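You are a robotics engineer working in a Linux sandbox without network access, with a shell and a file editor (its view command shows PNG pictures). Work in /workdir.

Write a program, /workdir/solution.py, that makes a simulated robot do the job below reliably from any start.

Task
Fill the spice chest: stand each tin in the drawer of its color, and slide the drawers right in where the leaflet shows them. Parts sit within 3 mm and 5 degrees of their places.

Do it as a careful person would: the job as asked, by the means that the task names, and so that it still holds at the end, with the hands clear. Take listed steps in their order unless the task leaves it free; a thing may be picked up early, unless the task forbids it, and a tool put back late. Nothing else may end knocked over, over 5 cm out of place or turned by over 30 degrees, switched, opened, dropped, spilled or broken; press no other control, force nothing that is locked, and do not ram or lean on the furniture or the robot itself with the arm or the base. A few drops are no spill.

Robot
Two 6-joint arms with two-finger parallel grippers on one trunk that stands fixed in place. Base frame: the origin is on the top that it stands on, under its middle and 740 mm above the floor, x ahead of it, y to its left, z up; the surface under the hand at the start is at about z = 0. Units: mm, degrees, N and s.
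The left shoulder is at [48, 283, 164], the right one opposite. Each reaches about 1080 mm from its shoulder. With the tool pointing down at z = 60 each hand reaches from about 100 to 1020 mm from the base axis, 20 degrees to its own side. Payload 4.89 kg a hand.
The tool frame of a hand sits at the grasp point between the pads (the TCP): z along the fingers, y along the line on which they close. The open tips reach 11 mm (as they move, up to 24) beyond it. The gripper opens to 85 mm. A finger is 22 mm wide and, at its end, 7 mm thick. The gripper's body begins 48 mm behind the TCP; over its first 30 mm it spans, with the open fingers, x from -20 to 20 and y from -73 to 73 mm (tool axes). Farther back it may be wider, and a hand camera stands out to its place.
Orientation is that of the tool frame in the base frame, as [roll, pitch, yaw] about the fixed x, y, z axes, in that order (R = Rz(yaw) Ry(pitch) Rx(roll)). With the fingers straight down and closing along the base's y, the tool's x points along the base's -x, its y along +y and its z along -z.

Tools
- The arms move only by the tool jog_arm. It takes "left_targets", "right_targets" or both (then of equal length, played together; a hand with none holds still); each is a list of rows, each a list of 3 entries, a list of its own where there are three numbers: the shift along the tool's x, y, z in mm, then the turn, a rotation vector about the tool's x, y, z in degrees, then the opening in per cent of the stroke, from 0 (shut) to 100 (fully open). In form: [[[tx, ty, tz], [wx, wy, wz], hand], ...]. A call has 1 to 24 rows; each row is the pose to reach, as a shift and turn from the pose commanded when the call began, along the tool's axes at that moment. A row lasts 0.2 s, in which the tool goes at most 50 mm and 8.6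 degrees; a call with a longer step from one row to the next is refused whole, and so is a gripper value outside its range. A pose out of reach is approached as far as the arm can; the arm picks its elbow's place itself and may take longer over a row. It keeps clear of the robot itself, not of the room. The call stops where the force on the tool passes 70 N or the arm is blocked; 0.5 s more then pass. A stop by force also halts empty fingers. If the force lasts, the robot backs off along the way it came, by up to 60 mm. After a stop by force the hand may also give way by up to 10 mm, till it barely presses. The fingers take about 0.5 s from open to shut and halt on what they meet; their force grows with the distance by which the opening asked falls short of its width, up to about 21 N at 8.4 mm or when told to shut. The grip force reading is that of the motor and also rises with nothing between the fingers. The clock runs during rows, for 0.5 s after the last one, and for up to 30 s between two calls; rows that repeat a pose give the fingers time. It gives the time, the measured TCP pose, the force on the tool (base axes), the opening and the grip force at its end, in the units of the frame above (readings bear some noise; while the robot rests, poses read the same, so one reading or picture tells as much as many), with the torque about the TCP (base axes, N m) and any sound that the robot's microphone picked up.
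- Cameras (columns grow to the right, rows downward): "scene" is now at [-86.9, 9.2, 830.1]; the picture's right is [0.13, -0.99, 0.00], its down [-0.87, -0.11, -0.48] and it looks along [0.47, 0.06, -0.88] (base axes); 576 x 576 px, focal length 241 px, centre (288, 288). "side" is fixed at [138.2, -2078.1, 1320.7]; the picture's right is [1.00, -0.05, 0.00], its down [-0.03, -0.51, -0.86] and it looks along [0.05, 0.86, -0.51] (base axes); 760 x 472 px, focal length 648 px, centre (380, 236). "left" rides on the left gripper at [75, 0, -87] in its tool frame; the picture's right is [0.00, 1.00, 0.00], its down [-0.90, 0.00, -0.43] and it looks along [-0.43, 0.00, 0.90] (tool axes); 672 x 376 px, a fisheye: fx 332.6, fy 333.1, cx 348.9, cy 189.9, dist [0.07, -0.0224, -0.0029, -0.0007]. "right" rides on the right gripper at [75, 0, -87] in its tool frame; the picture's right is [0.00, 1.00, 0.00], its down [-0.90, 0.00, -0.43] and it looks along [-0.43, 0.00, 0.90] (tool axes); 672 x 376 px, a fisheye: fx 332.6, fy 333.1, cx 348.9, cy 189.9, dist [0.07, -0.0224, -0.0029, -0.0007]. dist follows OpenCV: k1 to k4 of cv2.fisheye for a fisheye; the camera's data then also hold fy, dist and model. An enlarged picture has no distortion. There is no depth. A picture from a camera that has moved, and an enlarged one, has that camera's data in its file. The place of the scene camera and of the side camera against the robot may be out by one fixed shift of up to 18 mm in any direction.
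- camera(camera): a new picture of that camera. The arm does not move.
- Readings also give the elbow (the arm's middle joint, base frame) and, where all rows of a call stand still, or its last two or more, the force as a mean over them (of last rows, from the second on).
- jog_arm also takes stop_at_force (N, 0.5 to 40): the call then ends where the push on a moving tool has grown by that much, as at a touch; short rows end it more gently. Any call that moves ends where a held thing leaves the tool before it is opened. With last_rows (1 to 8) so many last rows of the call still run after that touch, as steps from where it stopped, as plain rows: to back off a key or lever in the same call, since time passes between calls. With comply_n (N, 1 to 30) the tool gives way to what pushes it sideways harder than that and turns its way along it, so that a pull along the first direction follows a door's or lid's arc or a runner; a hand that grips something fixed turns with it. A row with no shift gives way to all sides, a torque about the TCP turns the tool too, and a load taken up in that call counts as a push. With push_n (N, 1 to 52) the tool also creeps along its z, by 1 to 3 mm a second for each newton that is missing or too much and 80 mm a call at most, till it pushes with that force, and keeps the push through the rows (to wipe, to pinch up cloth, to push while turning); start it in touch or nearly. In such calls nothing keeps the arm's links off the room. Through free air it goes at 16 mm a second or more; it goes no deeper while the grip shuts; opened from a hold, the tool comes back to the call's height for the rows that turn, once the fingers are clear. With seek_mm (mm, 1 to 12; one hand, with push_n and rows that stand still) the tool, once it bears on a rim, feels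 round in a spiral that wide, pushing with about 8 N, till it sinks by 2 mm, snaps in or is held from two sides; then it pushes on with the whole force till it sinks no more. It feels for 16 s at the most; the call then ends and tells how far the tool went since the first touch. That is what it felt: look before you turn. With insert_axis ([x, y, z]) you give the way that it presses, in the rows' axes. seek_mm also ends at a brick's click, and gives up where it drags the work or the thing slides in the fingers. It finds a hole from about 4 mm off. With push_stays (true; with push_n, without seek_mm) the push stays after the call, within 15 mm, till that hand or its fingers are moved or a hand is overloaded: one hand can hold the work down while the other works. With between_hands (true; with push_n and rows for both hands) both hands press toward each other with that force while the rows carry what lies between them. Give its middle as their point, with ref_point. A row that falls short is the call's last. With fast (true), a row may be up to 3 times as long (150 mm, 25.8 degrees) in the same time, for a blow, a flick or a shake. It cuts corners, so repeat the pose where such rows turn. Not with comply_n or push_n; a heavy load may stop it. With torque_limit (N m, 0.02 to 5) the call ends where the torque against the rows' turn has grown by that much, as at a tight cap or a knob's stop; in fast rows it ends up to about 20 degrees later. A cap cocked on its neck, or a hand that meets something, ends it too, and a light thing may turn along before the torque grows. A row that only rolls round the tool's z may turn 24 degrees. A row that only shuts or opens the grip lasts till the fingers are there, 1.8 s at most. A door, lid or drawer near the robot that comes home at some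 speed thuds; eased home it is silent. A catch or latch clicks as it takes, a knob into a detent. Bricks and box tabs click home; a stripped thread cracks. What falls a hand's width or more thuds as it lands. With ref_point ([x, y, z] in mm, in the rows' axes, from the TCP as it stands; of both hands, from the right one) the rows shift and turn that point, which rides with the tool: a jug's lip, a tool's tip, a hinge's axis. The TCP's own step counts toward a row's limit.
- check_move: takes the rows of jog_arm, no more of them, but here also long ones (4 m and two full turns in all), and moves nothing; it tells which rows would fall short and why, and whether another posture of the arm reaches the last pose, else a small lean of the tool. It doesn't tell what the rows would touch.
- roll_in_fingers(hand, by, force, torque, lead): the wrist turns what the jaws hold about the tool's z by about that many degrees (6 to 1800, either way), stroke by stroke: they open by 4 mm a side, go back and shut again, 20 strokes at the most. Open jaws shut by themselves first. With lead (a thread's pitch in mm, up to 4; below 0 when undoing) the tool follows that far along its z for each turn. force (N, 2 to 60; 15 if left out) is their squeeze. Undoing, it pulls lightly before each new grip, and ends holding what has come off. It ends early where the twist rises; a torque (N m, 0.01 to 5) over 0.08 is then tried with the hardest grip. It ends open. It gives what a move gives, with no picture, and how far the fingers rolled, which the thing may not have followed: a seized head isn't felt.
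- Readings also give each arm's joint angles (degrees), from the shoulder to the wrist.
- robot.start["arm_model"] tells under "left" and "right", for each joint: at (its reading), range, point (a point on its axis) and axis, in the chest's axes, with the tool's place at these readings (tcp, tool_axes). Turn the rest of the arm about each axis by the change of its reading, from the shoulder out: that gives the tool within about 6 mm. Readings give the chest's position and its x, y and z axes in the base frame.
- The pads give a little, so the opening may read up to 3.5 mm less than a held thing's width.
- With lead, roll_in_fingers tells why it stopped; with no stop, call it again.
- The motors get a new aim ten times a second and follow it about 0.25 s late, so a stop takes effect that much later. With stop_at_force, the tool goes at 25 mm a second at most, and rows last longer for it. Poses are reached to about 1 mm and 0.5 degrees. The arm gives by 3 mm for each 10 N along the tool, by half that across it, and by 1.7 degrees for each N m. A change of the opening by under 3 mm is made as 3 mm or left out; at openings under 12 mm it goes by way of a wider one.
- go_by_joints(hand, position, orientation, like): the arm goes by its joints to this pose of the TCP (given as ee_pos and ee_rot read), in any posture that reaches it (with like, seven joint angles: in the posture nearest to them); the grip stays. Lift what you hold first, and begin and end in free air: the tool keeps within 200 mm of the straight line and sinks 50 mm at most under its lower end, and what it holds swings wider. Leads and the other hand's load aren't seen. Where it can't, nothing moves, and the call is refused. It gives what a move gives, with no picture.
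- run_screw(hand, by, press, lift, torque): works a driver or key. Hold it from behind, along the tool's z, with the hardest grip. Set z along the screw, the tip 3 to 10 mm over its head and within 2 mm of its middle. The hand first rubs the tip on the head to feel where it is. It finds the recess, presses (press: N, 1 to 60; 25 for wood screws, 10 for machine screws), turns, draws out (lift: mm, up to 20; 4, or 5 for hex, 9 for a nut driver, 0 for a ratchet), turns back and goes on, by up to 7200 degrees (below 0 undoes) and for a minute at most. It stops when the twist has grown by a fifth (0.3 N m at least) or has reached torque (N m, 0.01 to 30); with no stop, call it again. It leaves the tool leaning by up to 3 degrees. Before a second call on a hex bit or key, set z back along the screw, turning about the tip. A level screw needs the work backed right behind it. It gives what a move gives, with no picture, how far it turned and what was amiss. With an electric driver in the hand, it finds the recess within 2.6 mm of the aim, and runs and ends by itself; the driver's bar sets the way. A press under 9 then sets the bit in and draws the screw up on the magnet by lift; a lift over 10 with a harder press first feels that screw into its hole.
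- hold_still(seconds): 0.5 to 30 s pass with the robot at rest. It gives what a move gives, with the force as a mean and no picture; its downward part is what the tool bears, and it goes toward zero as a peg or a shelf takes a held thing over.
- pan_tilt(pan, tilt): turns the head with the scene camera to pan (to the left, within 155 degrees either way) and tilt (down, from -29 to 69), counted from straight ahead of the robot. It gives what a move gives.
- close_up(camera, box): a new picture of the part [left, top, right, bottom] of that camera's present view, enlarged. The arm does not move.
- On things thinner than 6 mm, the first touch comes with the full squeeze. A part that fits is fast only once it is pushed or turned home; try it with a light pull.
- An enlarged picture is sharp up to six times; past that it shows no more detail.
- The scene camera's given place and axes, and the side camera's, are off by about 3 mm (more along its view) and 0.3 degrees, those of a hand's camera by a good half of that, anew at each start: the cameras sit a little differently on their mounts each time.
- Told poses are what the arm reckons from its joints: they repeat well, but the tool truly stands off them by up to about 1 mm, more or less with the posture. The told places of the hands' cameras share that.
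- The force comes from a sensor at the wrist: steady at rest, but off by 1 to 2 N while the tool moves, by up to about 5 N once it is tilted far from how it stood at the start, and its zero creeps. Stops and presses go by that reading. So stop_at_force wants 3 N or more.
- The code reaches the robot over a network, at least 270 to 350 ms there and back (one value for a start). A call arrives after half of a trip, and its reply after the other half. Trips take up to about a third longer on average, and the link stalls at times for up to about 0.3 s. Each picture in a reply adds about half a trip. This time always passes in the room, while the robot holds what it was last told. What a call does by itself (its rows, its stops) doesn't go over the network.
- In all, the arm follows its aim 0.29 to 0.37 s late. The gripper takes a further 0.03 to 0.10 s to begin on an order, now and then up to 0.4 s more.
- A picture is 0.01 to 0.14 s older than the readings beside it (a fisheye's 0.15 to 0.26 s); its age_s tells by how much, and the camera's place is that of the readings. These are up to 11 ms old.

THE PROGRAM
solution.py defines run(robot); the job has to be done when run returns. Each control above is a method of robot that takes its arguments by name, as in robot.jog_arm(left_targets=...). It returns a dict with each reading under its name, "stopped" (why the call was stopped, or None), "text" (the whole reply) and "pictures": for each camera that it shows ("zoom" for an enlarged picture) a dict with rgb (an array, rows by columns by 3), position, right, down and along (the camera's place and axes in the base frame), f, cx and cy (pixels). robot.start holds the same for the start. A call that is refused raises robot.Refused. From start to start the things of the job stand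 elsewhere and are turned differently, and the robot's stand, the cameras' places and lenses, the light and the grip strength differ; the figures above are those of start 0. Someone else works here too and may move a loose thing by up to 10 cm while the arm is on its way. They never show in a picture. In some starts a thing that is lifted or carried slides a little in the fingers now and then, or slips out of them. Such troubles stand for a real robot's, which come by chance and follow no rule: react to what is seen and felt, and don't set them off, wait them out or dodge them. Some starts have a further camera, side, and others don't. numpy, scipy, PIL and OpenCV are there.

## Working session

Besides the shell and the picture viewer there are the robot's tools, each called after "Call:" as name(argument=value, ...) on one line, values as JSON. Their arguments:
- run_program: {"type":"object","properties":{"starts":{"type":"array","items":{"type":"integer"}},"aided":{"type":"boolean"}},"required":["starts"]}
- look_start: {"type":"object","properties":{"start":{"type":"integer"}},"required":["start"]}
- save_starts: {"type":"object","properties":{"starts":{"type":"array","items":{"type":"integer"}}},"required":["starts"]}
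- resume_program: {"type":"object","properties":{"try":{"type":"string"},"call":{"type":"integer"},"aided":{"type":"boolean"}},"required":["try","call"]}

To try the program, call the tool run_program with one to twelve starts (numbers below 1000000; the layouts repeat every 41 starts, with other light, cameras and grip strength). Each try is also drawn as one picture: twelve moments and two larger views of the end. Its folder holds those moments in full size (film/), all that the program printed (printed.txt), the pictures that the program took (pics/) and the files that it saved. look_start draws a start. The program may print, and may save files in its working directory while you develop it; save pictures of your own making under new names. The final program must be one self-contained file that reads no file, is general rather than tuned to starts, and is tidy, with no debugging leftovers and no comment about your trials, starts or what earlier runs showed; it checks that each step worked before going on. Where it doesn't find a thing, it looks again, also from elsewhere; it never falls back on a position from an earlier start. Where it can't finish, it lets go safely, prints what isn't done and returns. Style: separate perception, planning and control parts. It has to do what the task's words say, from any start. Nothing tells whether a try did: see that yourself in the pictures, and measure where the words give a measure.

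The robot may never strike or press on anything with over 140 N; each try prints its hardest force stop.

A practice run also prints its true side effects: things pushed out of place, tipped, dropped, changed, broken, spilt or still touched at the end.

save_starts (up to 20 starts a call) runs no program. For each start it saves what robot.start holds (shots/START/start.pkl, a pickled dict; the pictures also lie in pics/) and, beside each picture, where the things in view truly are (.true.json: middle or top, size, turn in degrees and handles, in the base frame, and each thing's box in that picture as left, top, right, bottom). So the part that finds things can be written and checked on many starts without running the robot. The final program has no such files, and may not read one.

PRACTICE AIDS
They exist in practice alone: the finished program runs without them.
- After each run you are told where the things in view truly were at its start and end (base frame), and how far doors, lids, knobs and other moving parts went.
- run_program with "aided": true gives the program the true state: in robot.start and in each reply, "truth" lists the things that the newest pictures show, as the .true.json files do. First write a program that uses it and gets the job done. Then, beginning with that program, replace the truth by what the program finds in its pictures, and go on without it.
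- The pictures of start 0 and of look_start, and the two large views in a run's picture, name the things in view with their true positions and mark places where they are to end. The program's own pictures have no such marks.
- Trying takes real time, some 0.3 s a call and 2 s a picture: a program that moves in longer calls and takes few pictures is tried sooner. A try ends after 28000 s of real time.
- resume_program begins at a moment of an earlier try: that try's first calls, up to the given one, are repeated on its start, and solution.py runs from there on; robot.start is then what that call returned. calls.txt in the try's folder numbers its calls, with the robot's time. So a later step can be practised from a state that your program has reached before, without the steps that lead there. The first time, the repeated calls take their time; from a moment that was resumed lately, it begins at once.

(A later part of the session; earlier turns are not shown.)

Call:
run_program(starts=[6021,6022,6023,6024,6025,6026,6027,6028,6029,6030,6031,6032])

```text
start 6021: the program ran to its end; ended at 826 s after 380 calls; force stops 0; side effects: none; picture: runs/024_start6021/film.png
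truly, at the start (base frame, mm): red spice drawer middle [277.0, -199.0, 43.0], turned -146.0 degrees; cinnamon tin middle [329.0, 325.0, 36.0], turned -6.0 degrees; yellow spice drawer middle [266.0, 197.0, 43.0], turned 73.0 degrees; ginger tin middle [369.0, -210.0, 36.0], turned -90.0 degrees; blue spice drawer middle [198.0, -295.0, 43.0], turned -90.0 degrees; cloves tin middle [413.0, 209.0, 36.0], turned -25.0 degrees; green spice drawer middle [255.0, -30.0, 43.0], turned 171.0 degrees; nutmeg tin middle [150.0, 324.0, 19.0], turned -18.0 degrees; cream spice drawer middle [152.0, 141.0, 34.0], turned 10.0 degrees; allspice tin middle [389.0, -130.0, 36.0], turned -90.0 degrees; spice chest leaflet middle [638.0, -234.0, 133.0], turned -87.0 degrees; spice chest middle [409.0, 50.0, 107.0], turned -90.0 degrees; birch pastry board middle [349.0, 50.0, 7.0], turned -90.0 degrees
truly, at the end (base frame, mm): red spice drawer middle [391.0, 112.0, 71.0], turned -90.0 degrees; cinnamon tin middle [402.0, 112.0, 68.0], turned 89.0 degrees; yellow spice drawer middle [391.0, 49.0, 71.0], turned -90.0 degrees; ginger tin middle [400.0, 49.0, 68.0], turned -89.0 degrees; blue spice drawer middle [391.0, -15.0, 71.0], turned -90.0 degrees; cloves tin middle [400.0, -14.0, 68.0], turned -91.0 degrees; green spice drawer middle [431.0, 81.0, 134.0], turned -90.0 degrees; nutmeg tin middle [439.0, 81.0, 131.0], turned -89.0 degrees; cream spice drawer middle [431.0, 17.0, 134.0], turned -90.0 degrees; allspice tin middle [440.0, 17.0, 131.0], turned -90.0 degrees; spice chest middle [409.0, 50.0, 107.0], turned -90.0 degrees; birch pastry board middle [349.0, 50.0, 7.0], turned -90.0 degrees
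truly, parts that move: red gift box left inner wall turns from 90 (shut) to 0 (open) degrees: 0 at the start, 0 to 0 on the way, 0 at the end
Green tin: the green tin did not come down as far as it should.
Green tin: the green tin did not come down as far as it should.
All five drawers are filled and in.

start 6022: the program ran to its end; ended at 725 s after 344 calls; force stops 0; side effects: none; picture: runs/024_start6022/film.png
truly, at the start (base frame, mm): red spice drawer middle [196.0, -90.0, 43.0], turned -90.0 degrees; cinnamon tin middle [296.0, 415.0, 36.0], turned -8.0 degrees; yellow spice drawer middle [101.0, 284.0, 29.0], turned 160.0 degrees; ginger tin middle [336.0, -139.0, 36.0], turned 87.0 degrees; blue spice drawer middle [223.0, -218.0, 43.0], turned -8.0 degrees; cloves tin middle [297.0, 274.0, 36.0], turned 123.0 degrees; green spice drawer middle [177.0, 9.0, 43.0], turned 38.0 degrees; nutmeg tin middle [220.0, 373.0, 36.0], turned -59.0 degrees; cream spice drawer middle [103.0, 152.0, 35.0], turned 162.0 degrees; allspice tin middle [339.0, -80.0, 36.0], turned -90.0 degrees; spice chest leaflet middle [594.0, -199.0, 133.0], turned -88.0 degrees; spice chest middle [359.0, 100.0, 107.0], turned -90.0 degrees; birch pastry board middle [299.0, 100.0, 7.0], turned -90.0 degrees
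truly, at the end (base frame, mm): red spice drawer middle [341.0, 162.0, 71.0], turned -90.0 degrees; cinnamon tin middle [350.0, 162.0, 68.0], turned -90.0 degrees; yellow spice drawer middle [341.0, 100.0, 71.0], turned -90.0 degrees; ginger tin middle [350.0, 99.0, 68.0], turned 91.0 degrees; blue spice drawer middle [341.0, 36.0, 71.0], turned -90.0 degrees; cloves tin middle [351.0, 35.0, 68.0], turned 90.0 degrees; green spice drawer middle [381.0, 131.0, 134.0], turned -90.0 degrees; nutmeg tin middle [392.0, 131.0, 131.0], turned -90.0 degrees; cream spice drawer middle [381.0, 67.0, 134.0], turned -90.0 degrees; allspice tin middle [391.0, 67.0, 131.0], turned -91.0 degrees; spice chest middle [359.0, 100.0, 107.0], turned -90.0 degrees; birch pastry board middle [299.0, 100.0, 7.0], turned -90.0 degrees
Cream tin: the cream tin slipped out of the fingers.
All five drawers are filled and in.

start 6023: the program ran to its end; ended at 684 s after 327 calls; force stops 0; side effects: none; picture: runs/024_start6023/film.png
truly, at the start (base frame, mm): red spice drawer middle [263.0, -141.0, 43.0], turned -134.0 degrees; cinnamon tin middle [367.0, 374.0, 36.0], turned -88.0 degrees; yellow spice drawer middle [153.0, 297.0, 29.0], turned 6.0 degrees; ginger tin middle [369.0, -160.0, 36.0], turned -90.0 degrees; blue spice drawer middle [250.0, -296.0, 39.0], turned -50.0 degrees; cloves tin middle [341.0, 263.0, 36.0], turned 108.0 degrees; green spice drawer middle [221.0, 1.0, 43.0], turned 129.0 degrees; nutmeg tin middle [259.0, 380.0, 36.0], turned -90.0 degrees; cream spice drawer middle [224.0, 161.0, 43.0], turned 40.0 degrees; allspice tin middle [389.0, -80.0, 36.0], turned -90.0 degrees; spice chest middle [409.0, 100.0, 107.0],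 turned -90.0 degrees; spice chest leaflet middle [633.0, -155.0, 133.0], turned -91.0 degrees; birch pastry board middle [349.0, 100.0, 7.0], turned -90.0 degrees
truly, at the end (base frame, mm): red spice drawer middle [391.0, 163.0, 71.0], turned -90.0 degrees; cinnamon tin middle [400.0, 163.0, 68.0], turned -91.0 degrees; yellow spice drawer middle [391.0, 99.0, 71.0], turned -90.0 degrees; ginger tin middle [399.0, 98.0, 68.0], turned -90.0 degrees; blue spice drawer middle [391.0, 35.0, 71.0], turned -90.0 degrees; cloves tin middle [400.0, 35.0, 68.0], turned 90.0 degrees; green spice drawer middle [431.0, 131.0, 134.0], turned -90.0 degrees; nutmeg tin middle [440.0, 131.0, 131.0], turned -91.0 degrees; cream spice drawer middle [431.0, 68.0, 134.0], turned -90.0 degrees; allspice tin middle [441.0, 68.0, 131.0], turned -92.0 degrees; spice chest middle [409.0, 100.0, 107.0], turned -90.0 degrees; birch pastry board middle [349.0, 100.0, 7.0], turned -90.0 degrees
truly, parts that move: red gift box left inner wall turns from 90 (shut) to 0 (open) degrees: 0 at the start, 0 to 0 on the way, 0 at the end
All five drawers are filled and in.

start 6024: the program ran to its end; ended at 951 s after 444 calls; force stops 0; side effects: none; picture: runs/024_start6024/film.png
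truly, at the start (base frame, mm): red spice drawer middle [171.0, -24.0, 38.0], turned 6.0 degrees; cinnamon tin middle [365.0, 444.0, 36.0], turned -58.0 degrees; yellow spice drawer middle [223.0, 342.0, 43.0], turned -93.0 degrees; ginger tin middle [283.0, -117.0, 36.0], turned 72.0 degrees; blue spice drawer middle [173.0, -164.0, 39.0], turned -137.0 degrees; cloves tin middle [379.0, 330.0, 36.0], turned -90.0 degrees; green spice drawer middle [235.0, 108.0, 43.0], turned 46.0 degrees; nutmeg tin middle [226.0, 457.0, 36.0], turned 128.0 degrees; cream spice drawer middle [245.0, 240.0, 43.0], turned -90.0 degrees; allspice tin middle [401.0, -84.0, 36.0], turned 3.0 degrees; spice chest leaflet middle [648.0, -150.0, 133.0], turned -90.0 degrees; spice chest middle [409.0, 150.0, 107.0], turned -90.0 degrees; birch pastry board middle [349.0, 150.0, 7.0], turned -90.0 degrees
truly, at the end (base frame, mm): red spice drawer middle [390.0, 212.0, 71.0], turned -90.0 degrees; cinnamon tin middle [401.0, 213.0, 68.0], turned -90.0 degrees; yellow spice drawer middle [391.0, 149.0, 71.0], turned -90.0 degrees; ginger tin middle [400.0, 148.0, 68.0], turned 90.0 degrees; blue spice drawer middle [391.0, 85.0, 71.0], turned -90.0 degrees; cloves tin middle [400.0, 85.0, 68.0], turned -90.0 degrees; green spice drawer middle [430.0, 181.0, 134.0], turned -90.0 degrees; nutmeg tin middle [440.0, 180.0, 131.0], turned 90.0 degrees; cream spice drawer middle [431.0, 117.0, 134.0], turned -90.0 degrees; allspice tin middle [441.0, 117.0, 131.0], turned 90.0 degrees; spice chest middle [409.0, 150.0, 107.0], turned -90.0 degrees; birch pastry board middle [349.0, 150.0, 7.0], turned -90.0 degrees
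Green drawer: the green drawer slipped out of the fingers.
The green tin was not found.
All five drawers are filled and in.

start 6025: the program ran to its end; ended at 776 s after 357 calls; force stops 0; side effects: none; picture: runs/024_start6025/film.png
truly, at the start (base frame, mm): red spice drawer middle [148.0, -86.0, 29.0], turned 24.0 degrees; cinnamon tin middle [349.0, 360.0, 36.0], turned -90.0 degrees; yellow spice drawer middle [232.0, 310.0, 43.0], turned 67.0 degrees; ginger tin middle [341.0, -151.0, 36.0], turned 159.0 degrees; blue spice drawer middle [200.0, -257.0, 43.0], turned -76.0 degrees; cloves tin middle [408.0, 258.0, 36.0], turned 165.0 degrees; green spice drawer middle [237.0, 44.0, 43.0], turned -178.0 degrees; nutmeg tin middle [240.0, 405.0, 36.0], turned 149.0 degrees; cream spice drawer middle [210.0, 179.0, 43.0], turned 14.0 degrees; allspice tin middle [389.0, -80.0, 36.0], turned -90.0 degrees; spice chest middle [409.0, 100.0, 107.0], turned -90.0 degrees; spice chest leaflet middle [632.0, -215.0, 133.0], turned -88.0 degrees; birch pastry board middle [349.0, 100.0, 7.0], turned -90.0 degrees
truly, at the end (base frame, mm): red spice drawer middle [391.0, 163.0, 71.0], turned -90.0 degrees; cinnamon tin middle [401.0, 163.0, 68.0], turned -90.0 degrees; yellow spice drawer middle [391.0, 100.0, 71.0], turned -90.0 degrees; ginger tin middle [400.0, 101.0, 68.0], turned 90.0 degrees; blue spice drawer middle [391.0, 36.0, 71.0], turned -90.0 degrees; cloves tin middle [401.0, 37.0, 68.0], turned 91.0 degrees; green spice drawer middle [431.0, 131.0, 134.0], turned -90.0 degrees; nutmeg tin middle [442.0, 132.0, 131.0], turned 90.0 degrees; cream spice drawer middle [431.0, 68.0, 134.0], turned -90.0 degrees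; allspice tin middle [440.0, 67.0, 131.0], turned 91.0 degrees; spice chest middle [409.0, 100.0, 107.0], turned -90.0 degrees; birch pastry board middle [349.0, 100.0, 7.0], turned -90.0 degrees
truly, parts that move: red gift box left inner wall turns from 90 (shut) to 0 (open) degrees: 0 at the start, 0 to 0 on the way, 0 at the end
All five drawers are filled and in.

start 6026: the program ran to its end; ended at 832 s after 374 calls; force stops 0; side effects: none; picture: runs/024_start6026/film.png
truly, at the start (base frame, mm): red spice drawer middle [168.0, -186.0, 43.0], turned -119.0 degrees; cinnamon tin middle [256.0, 312.0, 36.0], turned -23.0 degrees; yellow spice drawer middle [114.0, 193.0, 38.0], turned 93.0 degrees; ginger tin middle [309.0, -239.0, 36.0], turned -2.0 degrees; blue spice drawer middle [155.0, -303.0, 43.0], turned -78.0 degrees; cloves tin middle [318.0, 154.0, 36.0], turned -84.0 degrees; green spice drawer middle [200.0, -34.0, 43.0], turned 51.0 degrees; nutmeg tin middle [125.0, 264.0, 32.0], turned 38.0 degrees; cream spice drawer middle [216.0, 119.0, 43.0], turned 6.0 degrees; allspice tin middle [335.0, -161.0, 36.0], turned 94.0 degrees; spice chest leaflet middle [591.0, -259.0, 133.0], turned -88.0 degrees; spice chest middle [359.0, 0.0, 107.0], turned -90.0 degrees; birch pastry board middle [299.0, 0.0, 7.0], turned -90.0 degrees
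truly, at the end (base frame, mm): red spice drawer middle [341.0, 62.0, 71.0], turned -90.0 degrees; cinnamon tin middle [350.0, 62.0, 68.0], turned -90.0 degrees; yellow spice drawer middle [341.0, -1.0, 71.0], turned -90.0 degrees; ginger tin middle [350.0, 0.0, 68.0], turned 91.0 degrees; blue spice drawer middle [341.0, -63.0, 71.0], turned -90.0 degrees; cloves tin middle [349.0, -63.0, 68.0], turned -89.0 degrees; green spice drawer middle [381.0, 31.0, 134.0], turned -90.0 degrees; cream spice drawer middle [381.0, -33.0, 134.0], turned -90.0 degrees; allspice tin middle [390.0, -33.0, 131.0], turned 90.0 degrees; spice chest middle [359.0, 0.0, 107.0], turned -90.0 degrees; birch pastry board middle [299.0, 0.0, 7.0], turned -90.0 degrees
All five drawers are filled and in.

start 6027: the program ran to its end; ended at 860 s after 398 calls; force stops 0; side effects: none; picture: runs/024_start6027/film.png
truly, at the start (base frame, mm): red spice drawer middle [283.0, -184.0, 43.0], turned -65.0 degrees; cinnamon tin middle [327.0, 325.0, 36.0], turned 95.0 degrees; yellow spice drawer middle [142.0, 270.0, 29.0], turned 131.0 degrees; ginger tin middle [414.0, -224.0, 36.0], turned 178.0 degrees; blue spice drawer middle [155.0, -270.0, 36.0], turned 152.0 degrees; cloves tin middle [319.0, 210.0, 36.0], turned 22.0 degrees; green spice drawer middle [162.0, -48.0, 38.0], turned 118.0 degrees; nutmeg tin middle [196.0, 394.0, 36.0], turned -139.0 degrees; cream spice drawer middle [165.0, 134.0, 37.0], turned -142.0 degrees; allspice tin middle [401.0, -104.0, 36.0], turned 5.0 degrees; spice chest leaflet middle [633.0, -268.0, 133.0], turned -90.0 degrees; spice chest middle [409.0, 50.0, 107.0], turned -90.0 degrees; birch pastry board middle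 [349.0, 50.0, 7.0], turned -90.0 degrees
truly, at the end (base frame, mm): red spice drawer middle [391.0, 113.0, 71.0], turned -90.0 degrees; cinnamon tin middle [399.0, 113.0, 68.0], turned 90.0 degrees; yellow spice drawer middle [391.0, 49.0, 71.0], turned -90.0 degrees; ginger tin middle [400.0, 49.0, 68.0], turned 90.0 degrees; blue spice drawer middle [391.0, -14.0, 71.0], turned -90.0 degrees; cloves tin middle [399.0, -14.0, 68.0], turned 90.0 degrees; green spice drawer middle [431.0, 82.0, 134.0], turned -90.0 degrees; nutmeg tin middle [440.0, 81.0, 131.0], turned -90.0 degrees; cream spice drawer middle [431.0, 18.0, 134.0], turned -90.0 degrees; allspice tin middle [440.0, 18.0, 131.0], turned 90.0 degrees; spice chest middle [409.0, 50.0, 107.0], turned -90.0 degrees; birch pastry board middle [349.0, 50.0, 7.0], turned -90.0 degrees
truly, parts that move: red gift box left inner wall turns from 90 (shut) to 0 (open) degrees: 0 at the start, 0 to 0 on the way, 0 at the end
Yellow drawer: the fingers met something on their way down to the yellow drawer.
Cream drawer: the cream drawer slipped out of the fingers.
All five drawers are filled and in.

start 6028: the program ran to its end; ended at 776 s after 357 calls; force stops 0; side effects: none; picture: runs/024_start6028/film.png
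truly, at the start (base frame, mm): red spice drawer middle [200.0, -92.0, 43.0], turned -76.0 degrees; cinnamon tin middle [367.0, 371.0, 36.0], turned 158.0 degrees; yellow spice drawer middle [153.0, 312.0, 36.0], turned 42.0 degrees; ginger tin middle [369.0, -160.0, 36.0], turned -90.0 degrees; blue spice drawer middle [160.0, -254.0, 37.0], turned 151.0 degrees; cloves tin middle [351.0, 283.0, 36.0], turned 28.0 degrees; green spice drawer middle [149.0, 10.0, 35.0], turned -63.0 degrees; nutmeg tin middle [261.0, 360.0, 36.0], turned 136.0 degrees; cream spice drawer middle [239.0, 138.0, 43.0], turned -8.0 degrees; allspice tin middle [394.0, -100.0, 36.0], turned 81.0 degrees; spice chest leaflet middle [649.0, -182.0, 133.0], turned -89.0 degrees
truly, at the end (base frame, mm): red spice drawer middle [391.0, 163.0, 71.0], turned -90.0 degrees; cinnamon tin middle [400.0, 162.0, 68.0], turned 90.0 degrees; yellow spice drawer middle [391.0, 99.0, 71.0], turned -90.0 degrees; ginger tin middle [401.0, 99.0, 68.0], turned -91.0 degrees; blue spice drawer middle [391.0, 36.0, 71.0], turned -90.0 degrees; cloves tin middle [401.0, 35.0, 68.0], turned 90.0 degrees; green spice drawer middle [431.0, 131.0, 134.0], turned -90.0 degrees; nutmeg tin middle [441.0, 130.0, 131.0], turned 89.0 degrees; cream spice drawer middle [431.0, 67.0, 134.0], turned -90.0 degrees; allspice tin middle [440.0, 67.0, 131.0], turned 90.0 degrees; spice chest middle [409.0, 100.0, 107.0], turned -90.0 degrees; birch pastry board middle [349.0, 100.0, 7.0], turned -90.0 degrees
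truly, parts that move: red gift box left inner wall turns from 90 (shut) to 0 (open) degrees: 0 at the start, 0 to 0 on the way, 0 at the end; red gift box left wall top turns from 90 (shut) to 0 (open) degrees: 0 at the start, 0 to 0 on the way, 0 at the end
All five drawers are filled and in.

start 6029: the program ran to its end; ended at 1015 s after 470 calls; force stops 0; side effects: none; picture: runs/024_start6029/film.png
truly, at the start (base frame, mm): red spice drawer middle [165.0, -74.0, 38.0], turned 126.0 degrees; cinnamon tin middle [354.0, 428.0, 36.0], turned -60.0 degrees; yellow spice drawer middle [261.0, 253.0, 43.0], turned 158.0 degrees; ginger tin middle [401.0, -183.0, 36.0], turned 180.0 degrees; blue spice drawer middle [163.0, -201.0, 36.0], turned -88.0 degrees; cloves tin middle [411.0, 340.0, 36.0], turned -123.0 degrees; green spice drawer middle [172.0, 44.0, 39.0], turned -59.0 degrees; nutmeg tin middle [207.0, 391.0, 36.0], turned -166.0 degrees; cream spice drawer middle [232.0, 149.0, 43.0], turned -105.0 degrees; allspice tin middle [389.0, -80.0, 36.0], turned -90.0 degrees; spice chest leaflet middle [644.0, -162.0, 133.0], turned -88.0 degrees; spice chest middle [409.0, 100.0, 107.0], turned -90.0 degrees; birch pastry board middle [349.0, 100.0, 7.0], turned -90.0 degrees
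truly, at the end (base frame, mm): red spice drawer middle [391.0, 163.0, 71.0], turned -90.0 degrees; cinnamon tin middle [398.0, 163.0, 68.0], turned -90.0 degrees; yellow spice drawer middle [261.0, 253.0, 43.0], turned 157.0 degrees; ginger tin middle [257.0, 244.0, 40.0], turned 157.0 degrees; blue spice drawer middle [391.0, 35.0, 71.0], turned -90.0 degrees; cloves tin middle [401.0, 37.0, 68.0], turned -90.0 degrees; green spice drawer middle [431.0, 131.0, 134.0], turned -90.0 degrees; nutmeg tin middle [439.0, 130.0, 131.0], turned 90.0 degrees; cream spice drawer middle [431.0, 67.0, 134.0], turned -90.0 degrees; allspice tin middle [441.0, 67.0, 131.0], turned -91.0 degrees; spice chest middle [409.0, 100.0, 107.0], turned -90.0 degrees; birch pastry board middle [349.0, 100.0, 7.0], turned -90.0 degrees
Yellow tin: the yellow tin slipped out of the fingers.
The yellow tin was not found.
The yellow tin was not found.
Not done: yellow.

start 6030: the program ran to its end; ended at 997 s after 362 calls; force stops 0; side effects: none; picture: runs/024_start6030/film.png
truly, at the start (base frame, mm): red spice drawer middle [150.0, -224.0, 35.0], turned 32.0 degrees; cinnamon tin middle [333.0, 288.0, 36.0], turned 159.0 degrees; yellow spice drawer middle [246.0, 190.0, 43.0], turned 142.0 degrees; ginger tin middle [387.0, -242.0, 36.0], turned 73.0 degrees; blue spice drawer middle [218.0, -397.0, 39.0], turned -5.0 degrees; cloves tin middle [375.0, 196.0, 36.0], turned 14.0 degrees; green spice drawer middle [147.0, -94.0, 29.0], turned 164.0 degrees; nutmeg tin middle [161.0, 232.0, 22.0], turned -1.0 degrees; cream spice drawer middle [170.0, 67.0, 37.0], turned 5.0 degrees; allspice tin middle [349.0, -167.0, 36.0], turned -144.0 degrees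; spice chest leaflet middle [636.0, -337.0, 133.0], turned -87.0 degrees; spice chest middle [409.0, 0.0, 107.0], turned -90.0 degrees; birch pastry board middle [349.0, 0.0, 7.0], turned -90.0 degrees
truly, at the end (base frame, mm): red spice drawer middle [391.0, 62.0, 71.0], turned -90.0 degrees; cinnamon tin middle [401.0, 61.0, 68.0], turned 90.0 degrees; yellow spice drawer middle [391.0, -2.0, 71.0], turned -90.0 degrees; ginger tin middle [401.0, -2.0, 68.0], turned -90.0 degrees; blue spice drawer middle [391.0, -65.0, 71.0], turned -90.0 degrees; cloves tin middle [401.0, -66.0, 68.0], turned -90.0 degrees; green spice drawer middle [431.0, 30.0, 134.0], turned -90.0 degrees; nutmeg tin middle [441.0, 30.0, 131.0], turned 90.0 degrees; cream spice drawer middle [431.0, -33.0, 134.0], turned -90.0 degrees; allspice tin middle [440.0, -34.0, 131.0], turned 90.0 degrees; spice chest middle [410.0, -1.0, 107.0], turned -90.0 degrees; birch pastry board middle [349.0, 0.0, 7.0], turned -90.0 degrees
truly, parts that move: red gift box left inner wall turns from 90 (shut) to 0 (open) degrees: 0 at the start, 0 to 0 on the way, 0 at the end
Blue drawer: the blue drawer met something on its way down.
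Blue drawer: the blue drawer cannot go where it was meant to.
Blue drawer: the blue drawer did not come down as far as it should.
Blue drawer: the blue drawer did not come down as far as it should.
Blue drawer: the arm was stopped on its way: stopped in row 5 (left hand): the arm was blocked (forearm on something outside); the commanded pose is now the measured one.
Blue drawer: the arm was stopped on its way: stopped in row 5 (left hand): the arm was blocked (forearm on something outside); the commanded pose is now the measured one.
Green drawer: the green drawer slipped out of the fingers.
All five drawers are filled and in.

start 6031: the program ran to its end; ended at 826 s after 380 calls; force stops 0; side effects: none; picture: runs/024_start6031/film.png
truly, at the start (base frame, mm): red spice drawer middle [156.0, -82.0, 36.0], turned -124.0 degrees; cinnamon tin middle [337.0, 408.0, 36.0], turned -85.0 degrees; yellow spice drawer middle [253.0, 308.0, 43.0], turned 99.0 degrees; ginger tin middle [369.0, -160.0, 36.0], turned -90.0 degrees; blue spice drawer middle [233.0, -238.0, 43.0], turned 11.0 degrees; cloves tin middle [392.0, 319.0, 36.0], turned -131.0 degrees; green spice drawer middle [152.0, 44.0, 35.0], turned -83.0 degrees; nutmeg tin middle [161.0, 361.0, 22.0], turned -18.0 degrees; cream spice drawer middle [195.0, 180.0, 43.0], turned -36.0 degrees; allspice tin middle [370.0, -69.0, 36.0], turned 47.0 degrees; spice chest leaflet middle [641.0, -135.0, 133.0], turned -87.0 degrees; spice chest middle [409.0, 100.0, 107.0], turned -90.0 degrees; birch pastry board middle [349.0, 100.0, 7.0], turned -90.0 degrees
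truly, at the end (base frame, mm): red spice drawer middle [391.0, 163.0, 71.0], turned -90.0 degrees; cinnamon tin middle [399.0, 163.0, 68.0], turned -91.0 degrees; yellow spice drawer middle [391.0, 99.0, 71.0], turned -90.0 degrees; ginger tin middle [401.0, 99.0, 68.0], turned 90.0 degrees; blue spice drawer middle [391.0, 36.0, 71.0], turned -90.0 degrees; cloves tin middle [401.0, 36.0, 68.0], turned 91.0 degrees; green spice drawer middle [431.0, 131.0, 134.0], turned -90.0 degrees; nutmeg tin middle [440.0, 131.0, 131.0], turned 89.0 degrees; cream spice drawer middle [431.0, 67.0, 134.0], turned -90.0 degrees; allspice tin middle [440.0, 68.0, 131.0], turned -90.0 degrees; spice chest middle [409.0, 100.0, 107.0], turned -90.0 degrees; birch pastry board middle [349.0, 100.0, 7.0], turned -90.0 degrees
truly, parts that move: red gift box left inner wall turns from 90 (shut) to 0 (open) degrees: 0 at the start, 0 to 0 on the way, 0 at the end
No way was found to go on with the green drawer.
No way was found to go on with the green drawer.
All five drawers are filled and in.

start 6032: the program ran to its end; ended at 766 s after 364 calls; force stops 0; side effects: none; picture: runs/024_start6032/film.png
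truly, at the start (base frame, mm): red spice drawer middle [246.0, -90.0, 43.0], turned -90.0 degrees; cinnamon tin middle [369.0, 375.0, 36.0], turned 63.0 degrees; yellow spice drawer middle [214.0, 247.0, 43.0], turned -62.0 degrees; ginger tin middle [338.0, -158.0, 36.0], turned -55.0 degrees; blue spice drawer middle [155.0, -174.0, 29.0], turned 101.0 degrees; cloves tin middle [379.0, 280.0, 36.0], turned -90.0 degrees; green spice drawer middle [256.0, 19.0, 43.0], turned 172.0 degrees; nutmeg tin middle [275.0, 412.0, 36.0], turned -23.0 degrees; cream spice drawer middle [261.0, 138.0, 43.0], turned 12.0 degrees; allspice tin middle [389.0, -80.0, 36.0], turned -90.0 degrees; spice chest leaflet middle [637.0, -241.0, 133.0], turned -88.0 degrees; spice chest middle [409.0, 100.0, 107.0], turned -90.0 degrees; birch pastry board middle [349.0, 100.0, 7.0], turned -90.0 degrees
truly, at the end (base frame, mm): red spice drawer middle [391.0, 163.0, 71.0], turned -90.0 degrees; cinnamon tin middle [400.0, 163.0, 68.0], turned 89.0 degrees; yellow spice drawer middle [391.0, 99.0, 71.0], turned -90.0 degrees; ginger tin middle [400.0, 100.0, 68.0], turned -91.0 degrees; blue spice drawer middle [391.0, 36.0, 71.0], turned -90.0 degrees; cloves tin middle [401.0, 34.0, 68.0], turned 91.0 degrees; green spice drawer middle [431.0, 131.0, 134.0], turned -90.0 degrees; nutmeg tin middle [440.0, 131.0, 131.0], turned -90.0 degrees; cream spice drawer middle [431.0, 67.0, 134.0], turned -90.0 degrees; allspice tin middle [441.0, 67.0, 131.0], turned -90.0 degrees; spice chest middle [410.0, 100.0, 107.0], turned -90.0 degrees; birch pastry board middle [349.0, 100.0, 7.0], turned -90.0 degrees
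Green drawer: the green drawer slipped out of the fingers.
All five drawers are filled and in.
```

View /workdir/runs/024_start6029/film.png

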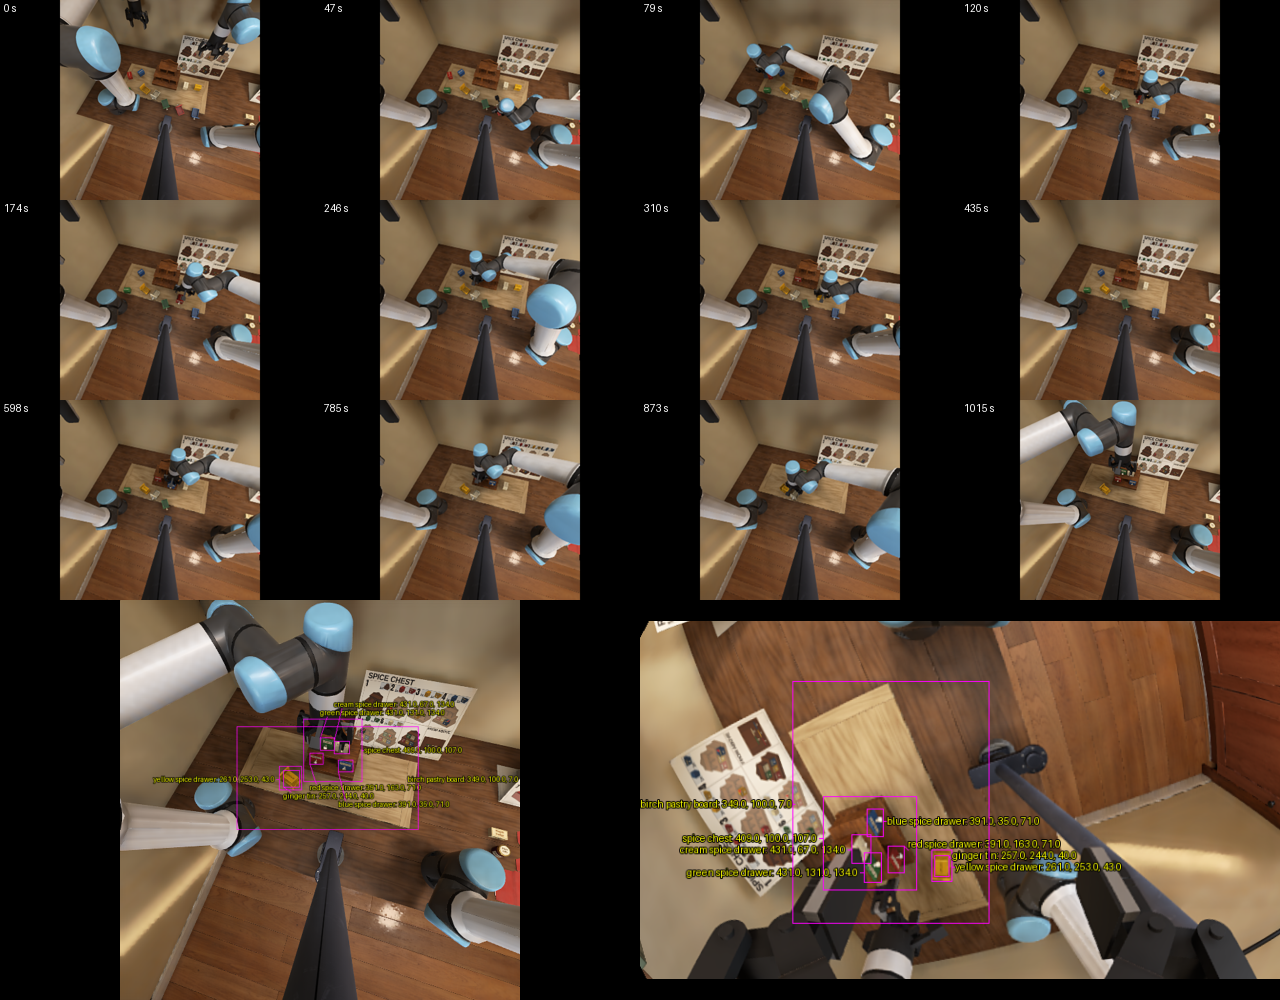

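View /workdir/runs/024_start6030/film.png

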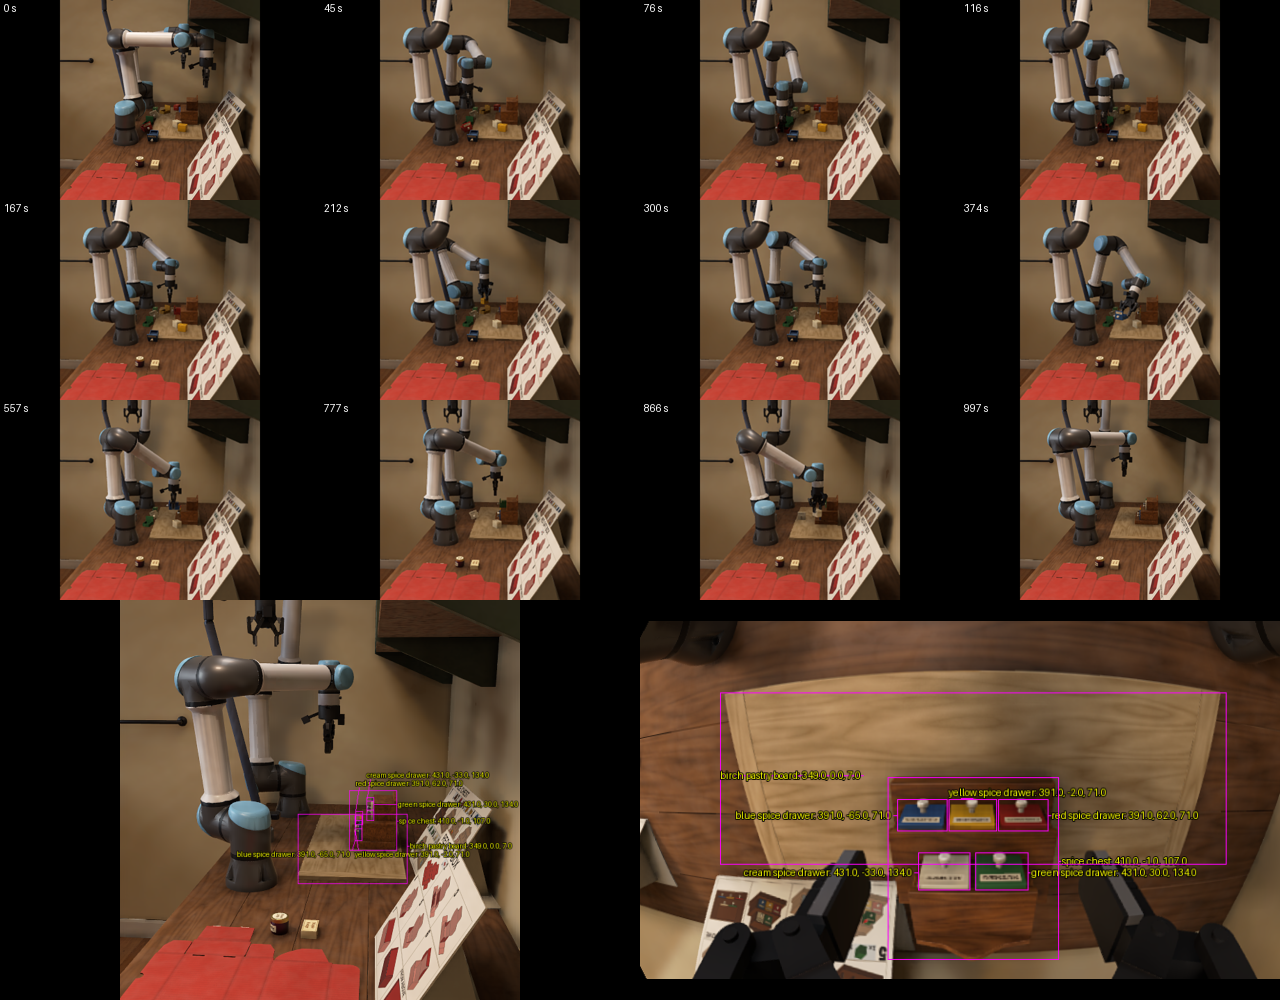

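```bash
cd /workdir; cat src/70_job.py; wc -l src/*
```

```text
# ======================================================================================
# The job
# ======================================================================================

WIDE_BOX, NEAR_BOX = (124, 0, 574, 250), (149, 20, 549, 376)
HOME_WITHIN = 1.8
# How far a tin may stand off the middle of its tray; each new attempt is judged a little more mildly.
FIRST_PLAY, MORE_PLAY = 1.5, 0.3
CORRECTION_LIMIT = np.array([1.5, 0.9, 0])
MOVES_PER_COLOUR, ROUNDS, MOST_KNOCKS, MOST_DEAD_ENDS = 18, 2, 3, 2
# Rows of places above the top, as (x, z), from which it is searched.
SEARCH_ROWS = ((215, 352), (215, 352), (300, 270), (170, 280))


@contextlib.contextmanager
def reporting(subject, kind=Trouble):
    """Tells of a trouble and lets the job go on."""
    try:
        yield
    except kind as trouble:
        print(f"{subject}: {trouble}.")


class Job:
    """Looks, plans one move, makes it, checks it, and so on until the chest is full."""

    def __init__(self, robot):
        self.driver, self.scene = Driver(robot), Scene()
        pictures = robot.start["pictures"]
        self.cameras = {hand: Camera(inverse(self.driver.pose(hand)) @ told_pose(pictures[hand]))
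                        for hand in ARMS}
        self.hand, self.grip = "right", None
        self.begin_afresh()

    def begin_afresh(self):
        """Forgets the attempts so far. `correction` shifts the hand, in its own axes, as it seats a tin."""
        self.mishaps, self.play, self.correction = [], FIRST_PLAY, np.zeros(3)

    @property
    def tool(self):
        return self.driver.pose(self.hand)

    def planner(self, under_way=True):
        if self.scene.held:
            self.scene.put(self.scene.held, self.tool @ inverse(self.grip.tool))
        return Planner(self.scene, self.hand, self.grip, 0.0 if under_way else FINGER_MARGIN, self.mishaps)

    def next_move(self, colour):
        return (self.planner(under_way=False).next_move(colour, self.play)
                or self.planner().next_move(colour, self.play))

    # ----- going about

    def room(self, hand, spare):
        scene, other_arm = self.scene, self.driver.balls(OTHER[hand])
        if scene.room_origin is None:
            furniture = unseen_surroundings(self.driver.balls("left"))
            return FreeRoom(ARMS[hand], UNSEEN_WORK, furniture, other_arm, spare)
        things = scene.hulls(scene.moving(scene.held, None) if scene.held else {})
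        return FreeRoom(ARMS[hand], things, surroundings(scene.room_origin), other_arm, spare)

    def path_to(self, goal, hand=None, spare=0.0):
        hand, plan = hand or self.hand, self.planner()
        load = plan.load(plan.group(self.scene.held), self.tool) if self.scene.held else None
        return self.room(hand, spare).route(self.driver.pose(hand), goal, self.driver.opening(hand), load)

    def travel(self, goal, hand=None):
        path = self.path_to(goal, hand) or self.path_to(goal, hand, spare=-2.0)
        if path is None:
            raise Trouble("there is no free way for the arm")
        self.follow(path, hand, step=30 if self.scene.held else 44)

    def follow(self, path, hand=None, **how):
        stopped = self.driver.follow(hand or self.hand, path, **how)
        self.check_grip()
        if stopped:
            self.driver.knocks += bool(self.driver.reading["stopped"])
            raise Trouble(f"the arm was stopped on its way: {stopped}")

    def go(self, *poses, step=25, **guards):
        self.follow(Leg.chain(self.tool, *poses), step=step, **guards)

    def feel_to(self, pose, step, force):
        """Goes gently toward a pose until something is touched; tells how much of the way is left."""
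        way = unit((pose - self.tool)[:3, 3])
        self.driver.move(self.hand, pose, step, stop_at_force=force)
        self.check_grip()
        return (pose - self.tool)[:3, 3] @ way

    def check_grip(self):
        held = self.scene.held
        if held and self.driver.opening(self.hand) < max(self.grip.width - 8, 2):
            self.let_go(self.grip.width + 18)
            self.lose(held)
            raise Trouble(f"the {held.name} slipped out of the fingers")

    def let_go(self, opening):
        self.planner()
        self.scene.held = self.grip = None
        self.driver.set_opening(self.hand, opening)

    def lose(self, thing):
        """Notes that a thing lies somewhere below where it was."""
        self.scene.put(thing, shifted(thing.pose, min(0, 45 - thing.middle[2]) * Z))
        for each in self.scene.moving(thing, None):
            each.lost = True

    def use(self, hand):
        """Parks the arm that is out if the other one is wanted."""
        if hand != self.hand:
            self.travel(PARKED[self.hand])
            self.hand = hand
        if self.cameras[hand].board_tone is None:
            self.survey([self.scene.chest.pose[1, 3]])

    def leave_the_start(self):
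        """Draws both hands straight back from under the shelf, and parks the left arm."""
        for hand in ARMS:
            self.driver.set_opening(hand, FULL_OPENING)
        for hand in sorted(ARMS, key=lambda hand: self.driver.pose(hand)[0, 3]):
            pose = self.driver.pose(hand)
            alone = FreeRoom(ARMS[hand], NOTHING, NOTHING, self.driver.balls(OTHER[hand]))
            ends = [shifted(pose, (x - pose[0, 3]) * X) for x in range(230, int(pose[0, 3]), 20)]
            ends.sort(key=lambda end: end[0, 3] - 4 * min(alone.clearance(end, FULL_OPENING), 10))
            paths = (Leg.chain(pose, end) for end in ends)
            path = next((path for path in paths if alone.allows(path, FULL_OPENING)), None)
            if path:
                self.follow(path, hand)
        if self.path_to(PARKED["left"], "left") is None:
            self.travel(PARKED["right"], "right")
        self.travel(PARKED["left"], "left")

    # ----- looking

    def view(self, box, masked=None):
        """A picture from where the hand is, with the robot and the `masked` thing left out."""
        balls = [MAST, MAST_FOOT_BALLS] + [self.driver.balls(hand) for hand in ARMS]
        if masked:
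            middle = apply(self.tool @ inverse(self.grip.tool), masked.shape.middle)
            balls.append([(*middle, masked.shape.size)])
        return View(self.driver.close_up(self.hand, box), self.cameras[self.hand], np.concatenate(balls))

    def look(self, *focus):
        """Measures these things, and what the hand holds, from where the hand is."""
        view, held = self.view(NEAR_BOX), self.scene.held
        if held:
            self.scene.put(held, view.tool @ inverse(self.grip.tool))
        self.scene.update([view], (*focus, held))
        if held:
            self.grip = Grasp(inverse(held.pose) @ view.tool, self.grip.width)

    def survey(self, ys, x=215, z=352):
        """Looks down on the top from a row of places; a hand's first pictures also set up its camera."""
        camera, views = self.cameras[self.hand], []
        if not self.scene.held:
            self.driver.set_opening(self.hand, FULL_OPENING)
        for y in ys:
            path = next(filter(None, (self.path_to(pointing_down(x + ahead, y, z - ahead / 2))
                                      for ahead in (0, 40, -40, 80))), None)
            if path:
                self.follow(path)
                views.append(self.view(WIDE_BOX, masked=self.scene.held))
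        if views and camera.board_tone is None:
            camera.offset, camera.board_tone = find_eye_offset(views), find_board_tone(views)
        if views:
            self.planner()
            self.scene.update(views)

    def look_near(self, thing):
        x, y, _ = thing.middle
        with reporting("Looking"):
            self.survey([y - 45, y + 45], x=np.clip(x + 20, 190, 330), z=260)

    def look_all_over(self, x, z, change_hands):
        with reporting("Looking"):
            if change_hands and not self.scene.held:
                self.travel(PARKED[self.hand])
                self.hand = OTHER[self.hand]
            self.survey(60 + ARMS[self.hand].side * np.array([240, 80, -80, -270]), x, z)

    def find(self, things):
        """Looks for lost things near where they were, then all over; tells whether all are found."""
        def lost():
            return [thing for thing in (self.scene.board, self.scene.chest, *things) if thing.lost]

        for thing in lost():
            if thing.lost and thing.pose is not None:
                self.look_near(thing)
        for number, (x, z) in enumerate(SEARCH_ROWS):
            if lost():
                self.look_all_over(x, z, change_hands=number > 0)
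        for thing in lost():
            print(f"The {thing.name} was not found.")
        return not lost()

    def inspect_bay(self, colour):
        """Measures the chest, and the drawer if it is there, from close before the bay."""
        self.driver.set_opening(self.hand, FULL_OPENING)
        self.travel(self.scene.bay(colour) @ pointing_down(-25, 0, 115))
        self.look(self.scene.chest, *[self.scene.drawers[colour]] * (self.scene.way_left(colour) is not None))

    # ----- the moves

    def fetch(self, move):
        """Picks the thing up, unless it turns out to lie otherwise than the move was planned for."""
        thing, grasp, planned = move.thing, move.grasp, move.thing.pose
        way = self.planner().way_to_take(thing, self.hand, grasp)
        if way is None:
            return
        self.driver.set_opening(self.hand, way.opening)
        self.travel(slid(way.poses[-1], -HOVER * Z))
        group, load = self.planner().group(thing), self.load_of(thing)
        self.look(*group)
        plan = self.planner()
        if thing.lost or not close(planned, thing.pose, 9, 7) or self.load_of(thing) not in (load, "centred"):
            return
        way = plan.way_to_take(thing, self.hand, grasp)
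        if way is None or not plan.way_to_deliver(move):
            return
        tool = way.poses[-1]
        self.driver.set_opening(self.hand, way.opening)
        self.go(slid(tool, -(HOVER - 10) * Z))
        if self.feel_to(tool, step=4, force=6) > 4:
            self.back_off()
            raise Trouble(f"the fingers met something on their way down to the {thing.name}")
        self.driver.set_opening(self.hand, 0)
        if not -5 < self.driver.opening(self.hand) - grasp.width < 3:
            self.driver.set_opening(self.hand, way.opening)
            self.back_off()
            raise Trouble(f"the fingers did not close on the {thing.name} as they should")
        self.scene.held, self.grip = thing, grasp.as_taken(inverse(thing.pose) @ self.tool)
        self.go(*way.poses[1::-1])

    def load_of(self, thing):
        """Whether a thing is empty, or has a tin in it that is centred or off centre."""
        if not self.scene.riders(thing):
            return "empty"
        return "off centre" if self.scene.off_centre(thing.colour) > self.play else "centred"

    def back_off(self):
        self.go(slid(self.tool, -HOVER * Z))

    def deliver(self, move):
        """Brings the held thing to its goal, measuring both at two stops on the way in."""
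        self.travel(self.fresh_way(move).poses[0])
        planned, anchors = move.target, [move.anchor] if move.anchor else []
        self.look(*anchors)
        way = self.fresh_way(move)
        if not close(planned, move.target, 9, 7):
            return
        above = shifted(way.poses[1], 45 * Z)
        self.go(above)
        try:
            if self.feel_to(way.poses[1], step=5, force=6) > 2.5:
                raise Trouble(f"the {move.thing.name} met something on its way down")
            self.look()
            way = self.fresh_way(move)
            self.go(way.poses[1])
            height = self.touch_down(way.poses[2])
            if move.anchor is self.scene.chest:
                self.slide_in(*(shifted(pose, (height + 1.4) * Z) for pose in way.poses[2:]))
        except Trouble:
            self.go(way.poses[1], above, step=10)
            raise
        self.let_go(way.opening)
        self.back_off()
        self.look(*self.planner().group(move.thing), *anchors)
        if move.anchor in self.scene.parts and self.scene.loaded(move.thing.colour):
            miss = self.scene.miss(move.thing.colour) @ self.tool[:3, :3]
            self.correction = np.clip(self.correction - 0.7 * miss, -CORRECTION_LIMIT, CORRECTION_LIMIT)
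            self.play += MORE_PLAY

    def touch_down(self, pose):
        """Lowers the held thing until it bears on something; tells how far above the pose that is."""
        height = self.feel_to(shifted(pose, -OVERSHOOT * Z), step=2.5, force=4) - OVERSHOOT
        if height > 3:
            raise Trouble(f"the {self.scene.held.name} did not come down as far as it should")
        return height

    def slide_in(self, mouth, inside):
        """Lifts the held drawer just off the ledge and takes it into its bay as far as the fingers go."""
        self.go(mouth)
        if self.feel_to(inside, step=2.5, force=6) > 5:
            self.go(mouth, step=10)
            raise Trouble(f"the {self.scene.held.name} did not go in")
        self.feel_to(shifted(self.tool, -2 * Z), step=2.5, force=4)

    def fresh_way(self, move):
        move.grasp = self.grip
        way = None if move.anchor and move.anchor.lost else self.planner().way_to_deliver(move)
        if way is None:
            raise Trouble(f"the {move.thing.name} cannot go where it was meant to")
        if move.anchor in self.scene.parts:
            way.poses = [slid(pose, self.correction) for pose in way.poses]
        return way

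    def push_home(self, push, way):
        self.driver.set_opening(self.hand, 0)
        self.travel(way.poses[0])
        if self.feel_to(way.poses[1], step=5, force=6) > 2.5:
            self.back_off()
            raise Trouble(f"the fingers met something before the {push.thing.name}")
        short = self.feel_to(way.poses[2], step=2.5, force=5)
        bay = self.scene.bay(push.thing.colour)
        self.scene.put(push.thing, slid(bay, -max(short - OVERSHOOT, 0) * X))
        self.go(shifted(self.tool, -10 * bay[:3, 0]), shifted(self.tool, -10 * bay[:3, 0] + HOVER * Z))
        self.inspect_bay(push.thing.colour)

    def make(self, move):
        """Makes a move, and keeps in mind where the hand was to go if that goes wrong."""
        with reporting(move.thing.name.capitalize()):
            self.use(move.hand)
            if isinstance(move, Push):
                way = self.planner().way_to_push(move)
                if way:
                    with self.aiming_at(way.poses[-1]):
                        self.push_home(move, way)
                return
            if not self.scene.held and move.thing.pose is not None:
                with self.aiming_at(move.thing.pose @ move.grasp.tool):
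                    if move.anchor is self.scene.chest:
                        self.inspect_bay(move.thing.colour)
                    self.fetch(move)
            if self.scene.held:
                with self.aiming_at(move.target @ self.grip.tool):
                    self.deliver(move)

    @contextlib.contextmanager
    def aiming_at(self, tool):
        try:
            yield
        except Trouble:
            self.mishaps.append((self.hand, tool))
            raise

    # ----- the whole

    def done(self, colour):
        left = self.scene.way_left(colour)
        return (self.scene.loaded(colour) and not self.scene.drawers[colour].lost
                and left is not None and left < HOME_WITHIN)

    def fill(self, colour):
        """Makes moves until the drawer of this colour is filled and in, or none is left to try."""
        self.begin_afresh()
        pair, dead_ends = [self.scene.drawers[colour], self.scene.tins[colour]], 0
        for _ in range(MOVES_PER_COLOUR):
            if self.done(colour):
                return
            if self.driver.knocks > MOST_KNOCKS:
                raise Trouble("the arm keeps meeting something")
            if not self.find(pair):
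                return
            move = self.next_move(colour)
            if move:
                self.make(move)
                if move.thing not in pair:
                    self.find([move.thing])
                continue
            print(f"No way was found to go on with the {colour} drawer.")
            dead_ends += 1
            if dead_ends > MOST_DEAD_ENDS:
                return
            self.take_stock(pair, change_hands=dead_ends > 1)

    def take_stock(self, things, change_hands):
        """Frees the hand and looks anew, at these things and all round, in case any was misjudged."""
        self.set_down()
        self.look_all_over(*SEARCH_ROWS[0], change_hands)
        for thing in things:
            if thing.pose is not None:
                self.look_near(thing)

    def set_down(self):
        """Puts down what the hand holds: in a free place or, failing that, right where it is."""
        for _ in range(5):
            move = self.scene.held and self.planner().put_aside(self.scene.held)
            if move:
                self.make(move)
        if self.scene.held:
            self.feel_to(shifted(self.tool, -self.tool[2, 3] * Z), step=5, force=5)
            self.let_go(self.grip.width + 10)
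            self.back_off()

    def check_chest(self):
        """Takes the hand clear of the chest and looks over all drawers that are in."""
        self.driver.set_opening(self.hand, FULL_OPENING)
        self.travel(self.scene.chest.pose @ pointing_down(-20, 0, 190))
        self.look(*self.scene.riders(self.scene.chest))

    def run(self):
        self.leave_the_start()
        self.find(self.scene.parts)
        if self.scene.chest.lost:
            raise Trouble("the chest was not found")
        for _ in range(ROUNDS):
            for colour in LEAFLET:
                self.fill(colour)
                self.set_down()
            self.check_chest()
            if all(map(self.done, LEAFLET)):
                break
        self.travel(self.scene.chest.pose @ pointing_down(-80, 0, 330))


def run(robot):
    job = Job(robot)
    with reporting("Gave up", Exception):
        job.run()
    with reporting("Letting go", Exception):
        job.set_down()
    open_steps = [colour for colour in LEAFLET if not job.done(colour)]
    print(f"Not done: {', '.join(open_steps)}." if open_steps else "All five drawers are filled and in.")
    17 src/00_head.py
   140 src/10_geometry.py
   230 src/20_models.py
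   338 src/30_views.py
   453 src/35_finding.py
   170 src/40_routes.py
   435 src/50_moves.py
    87 src/60_control.py
   414 src/70_job.py
  2284 total
```

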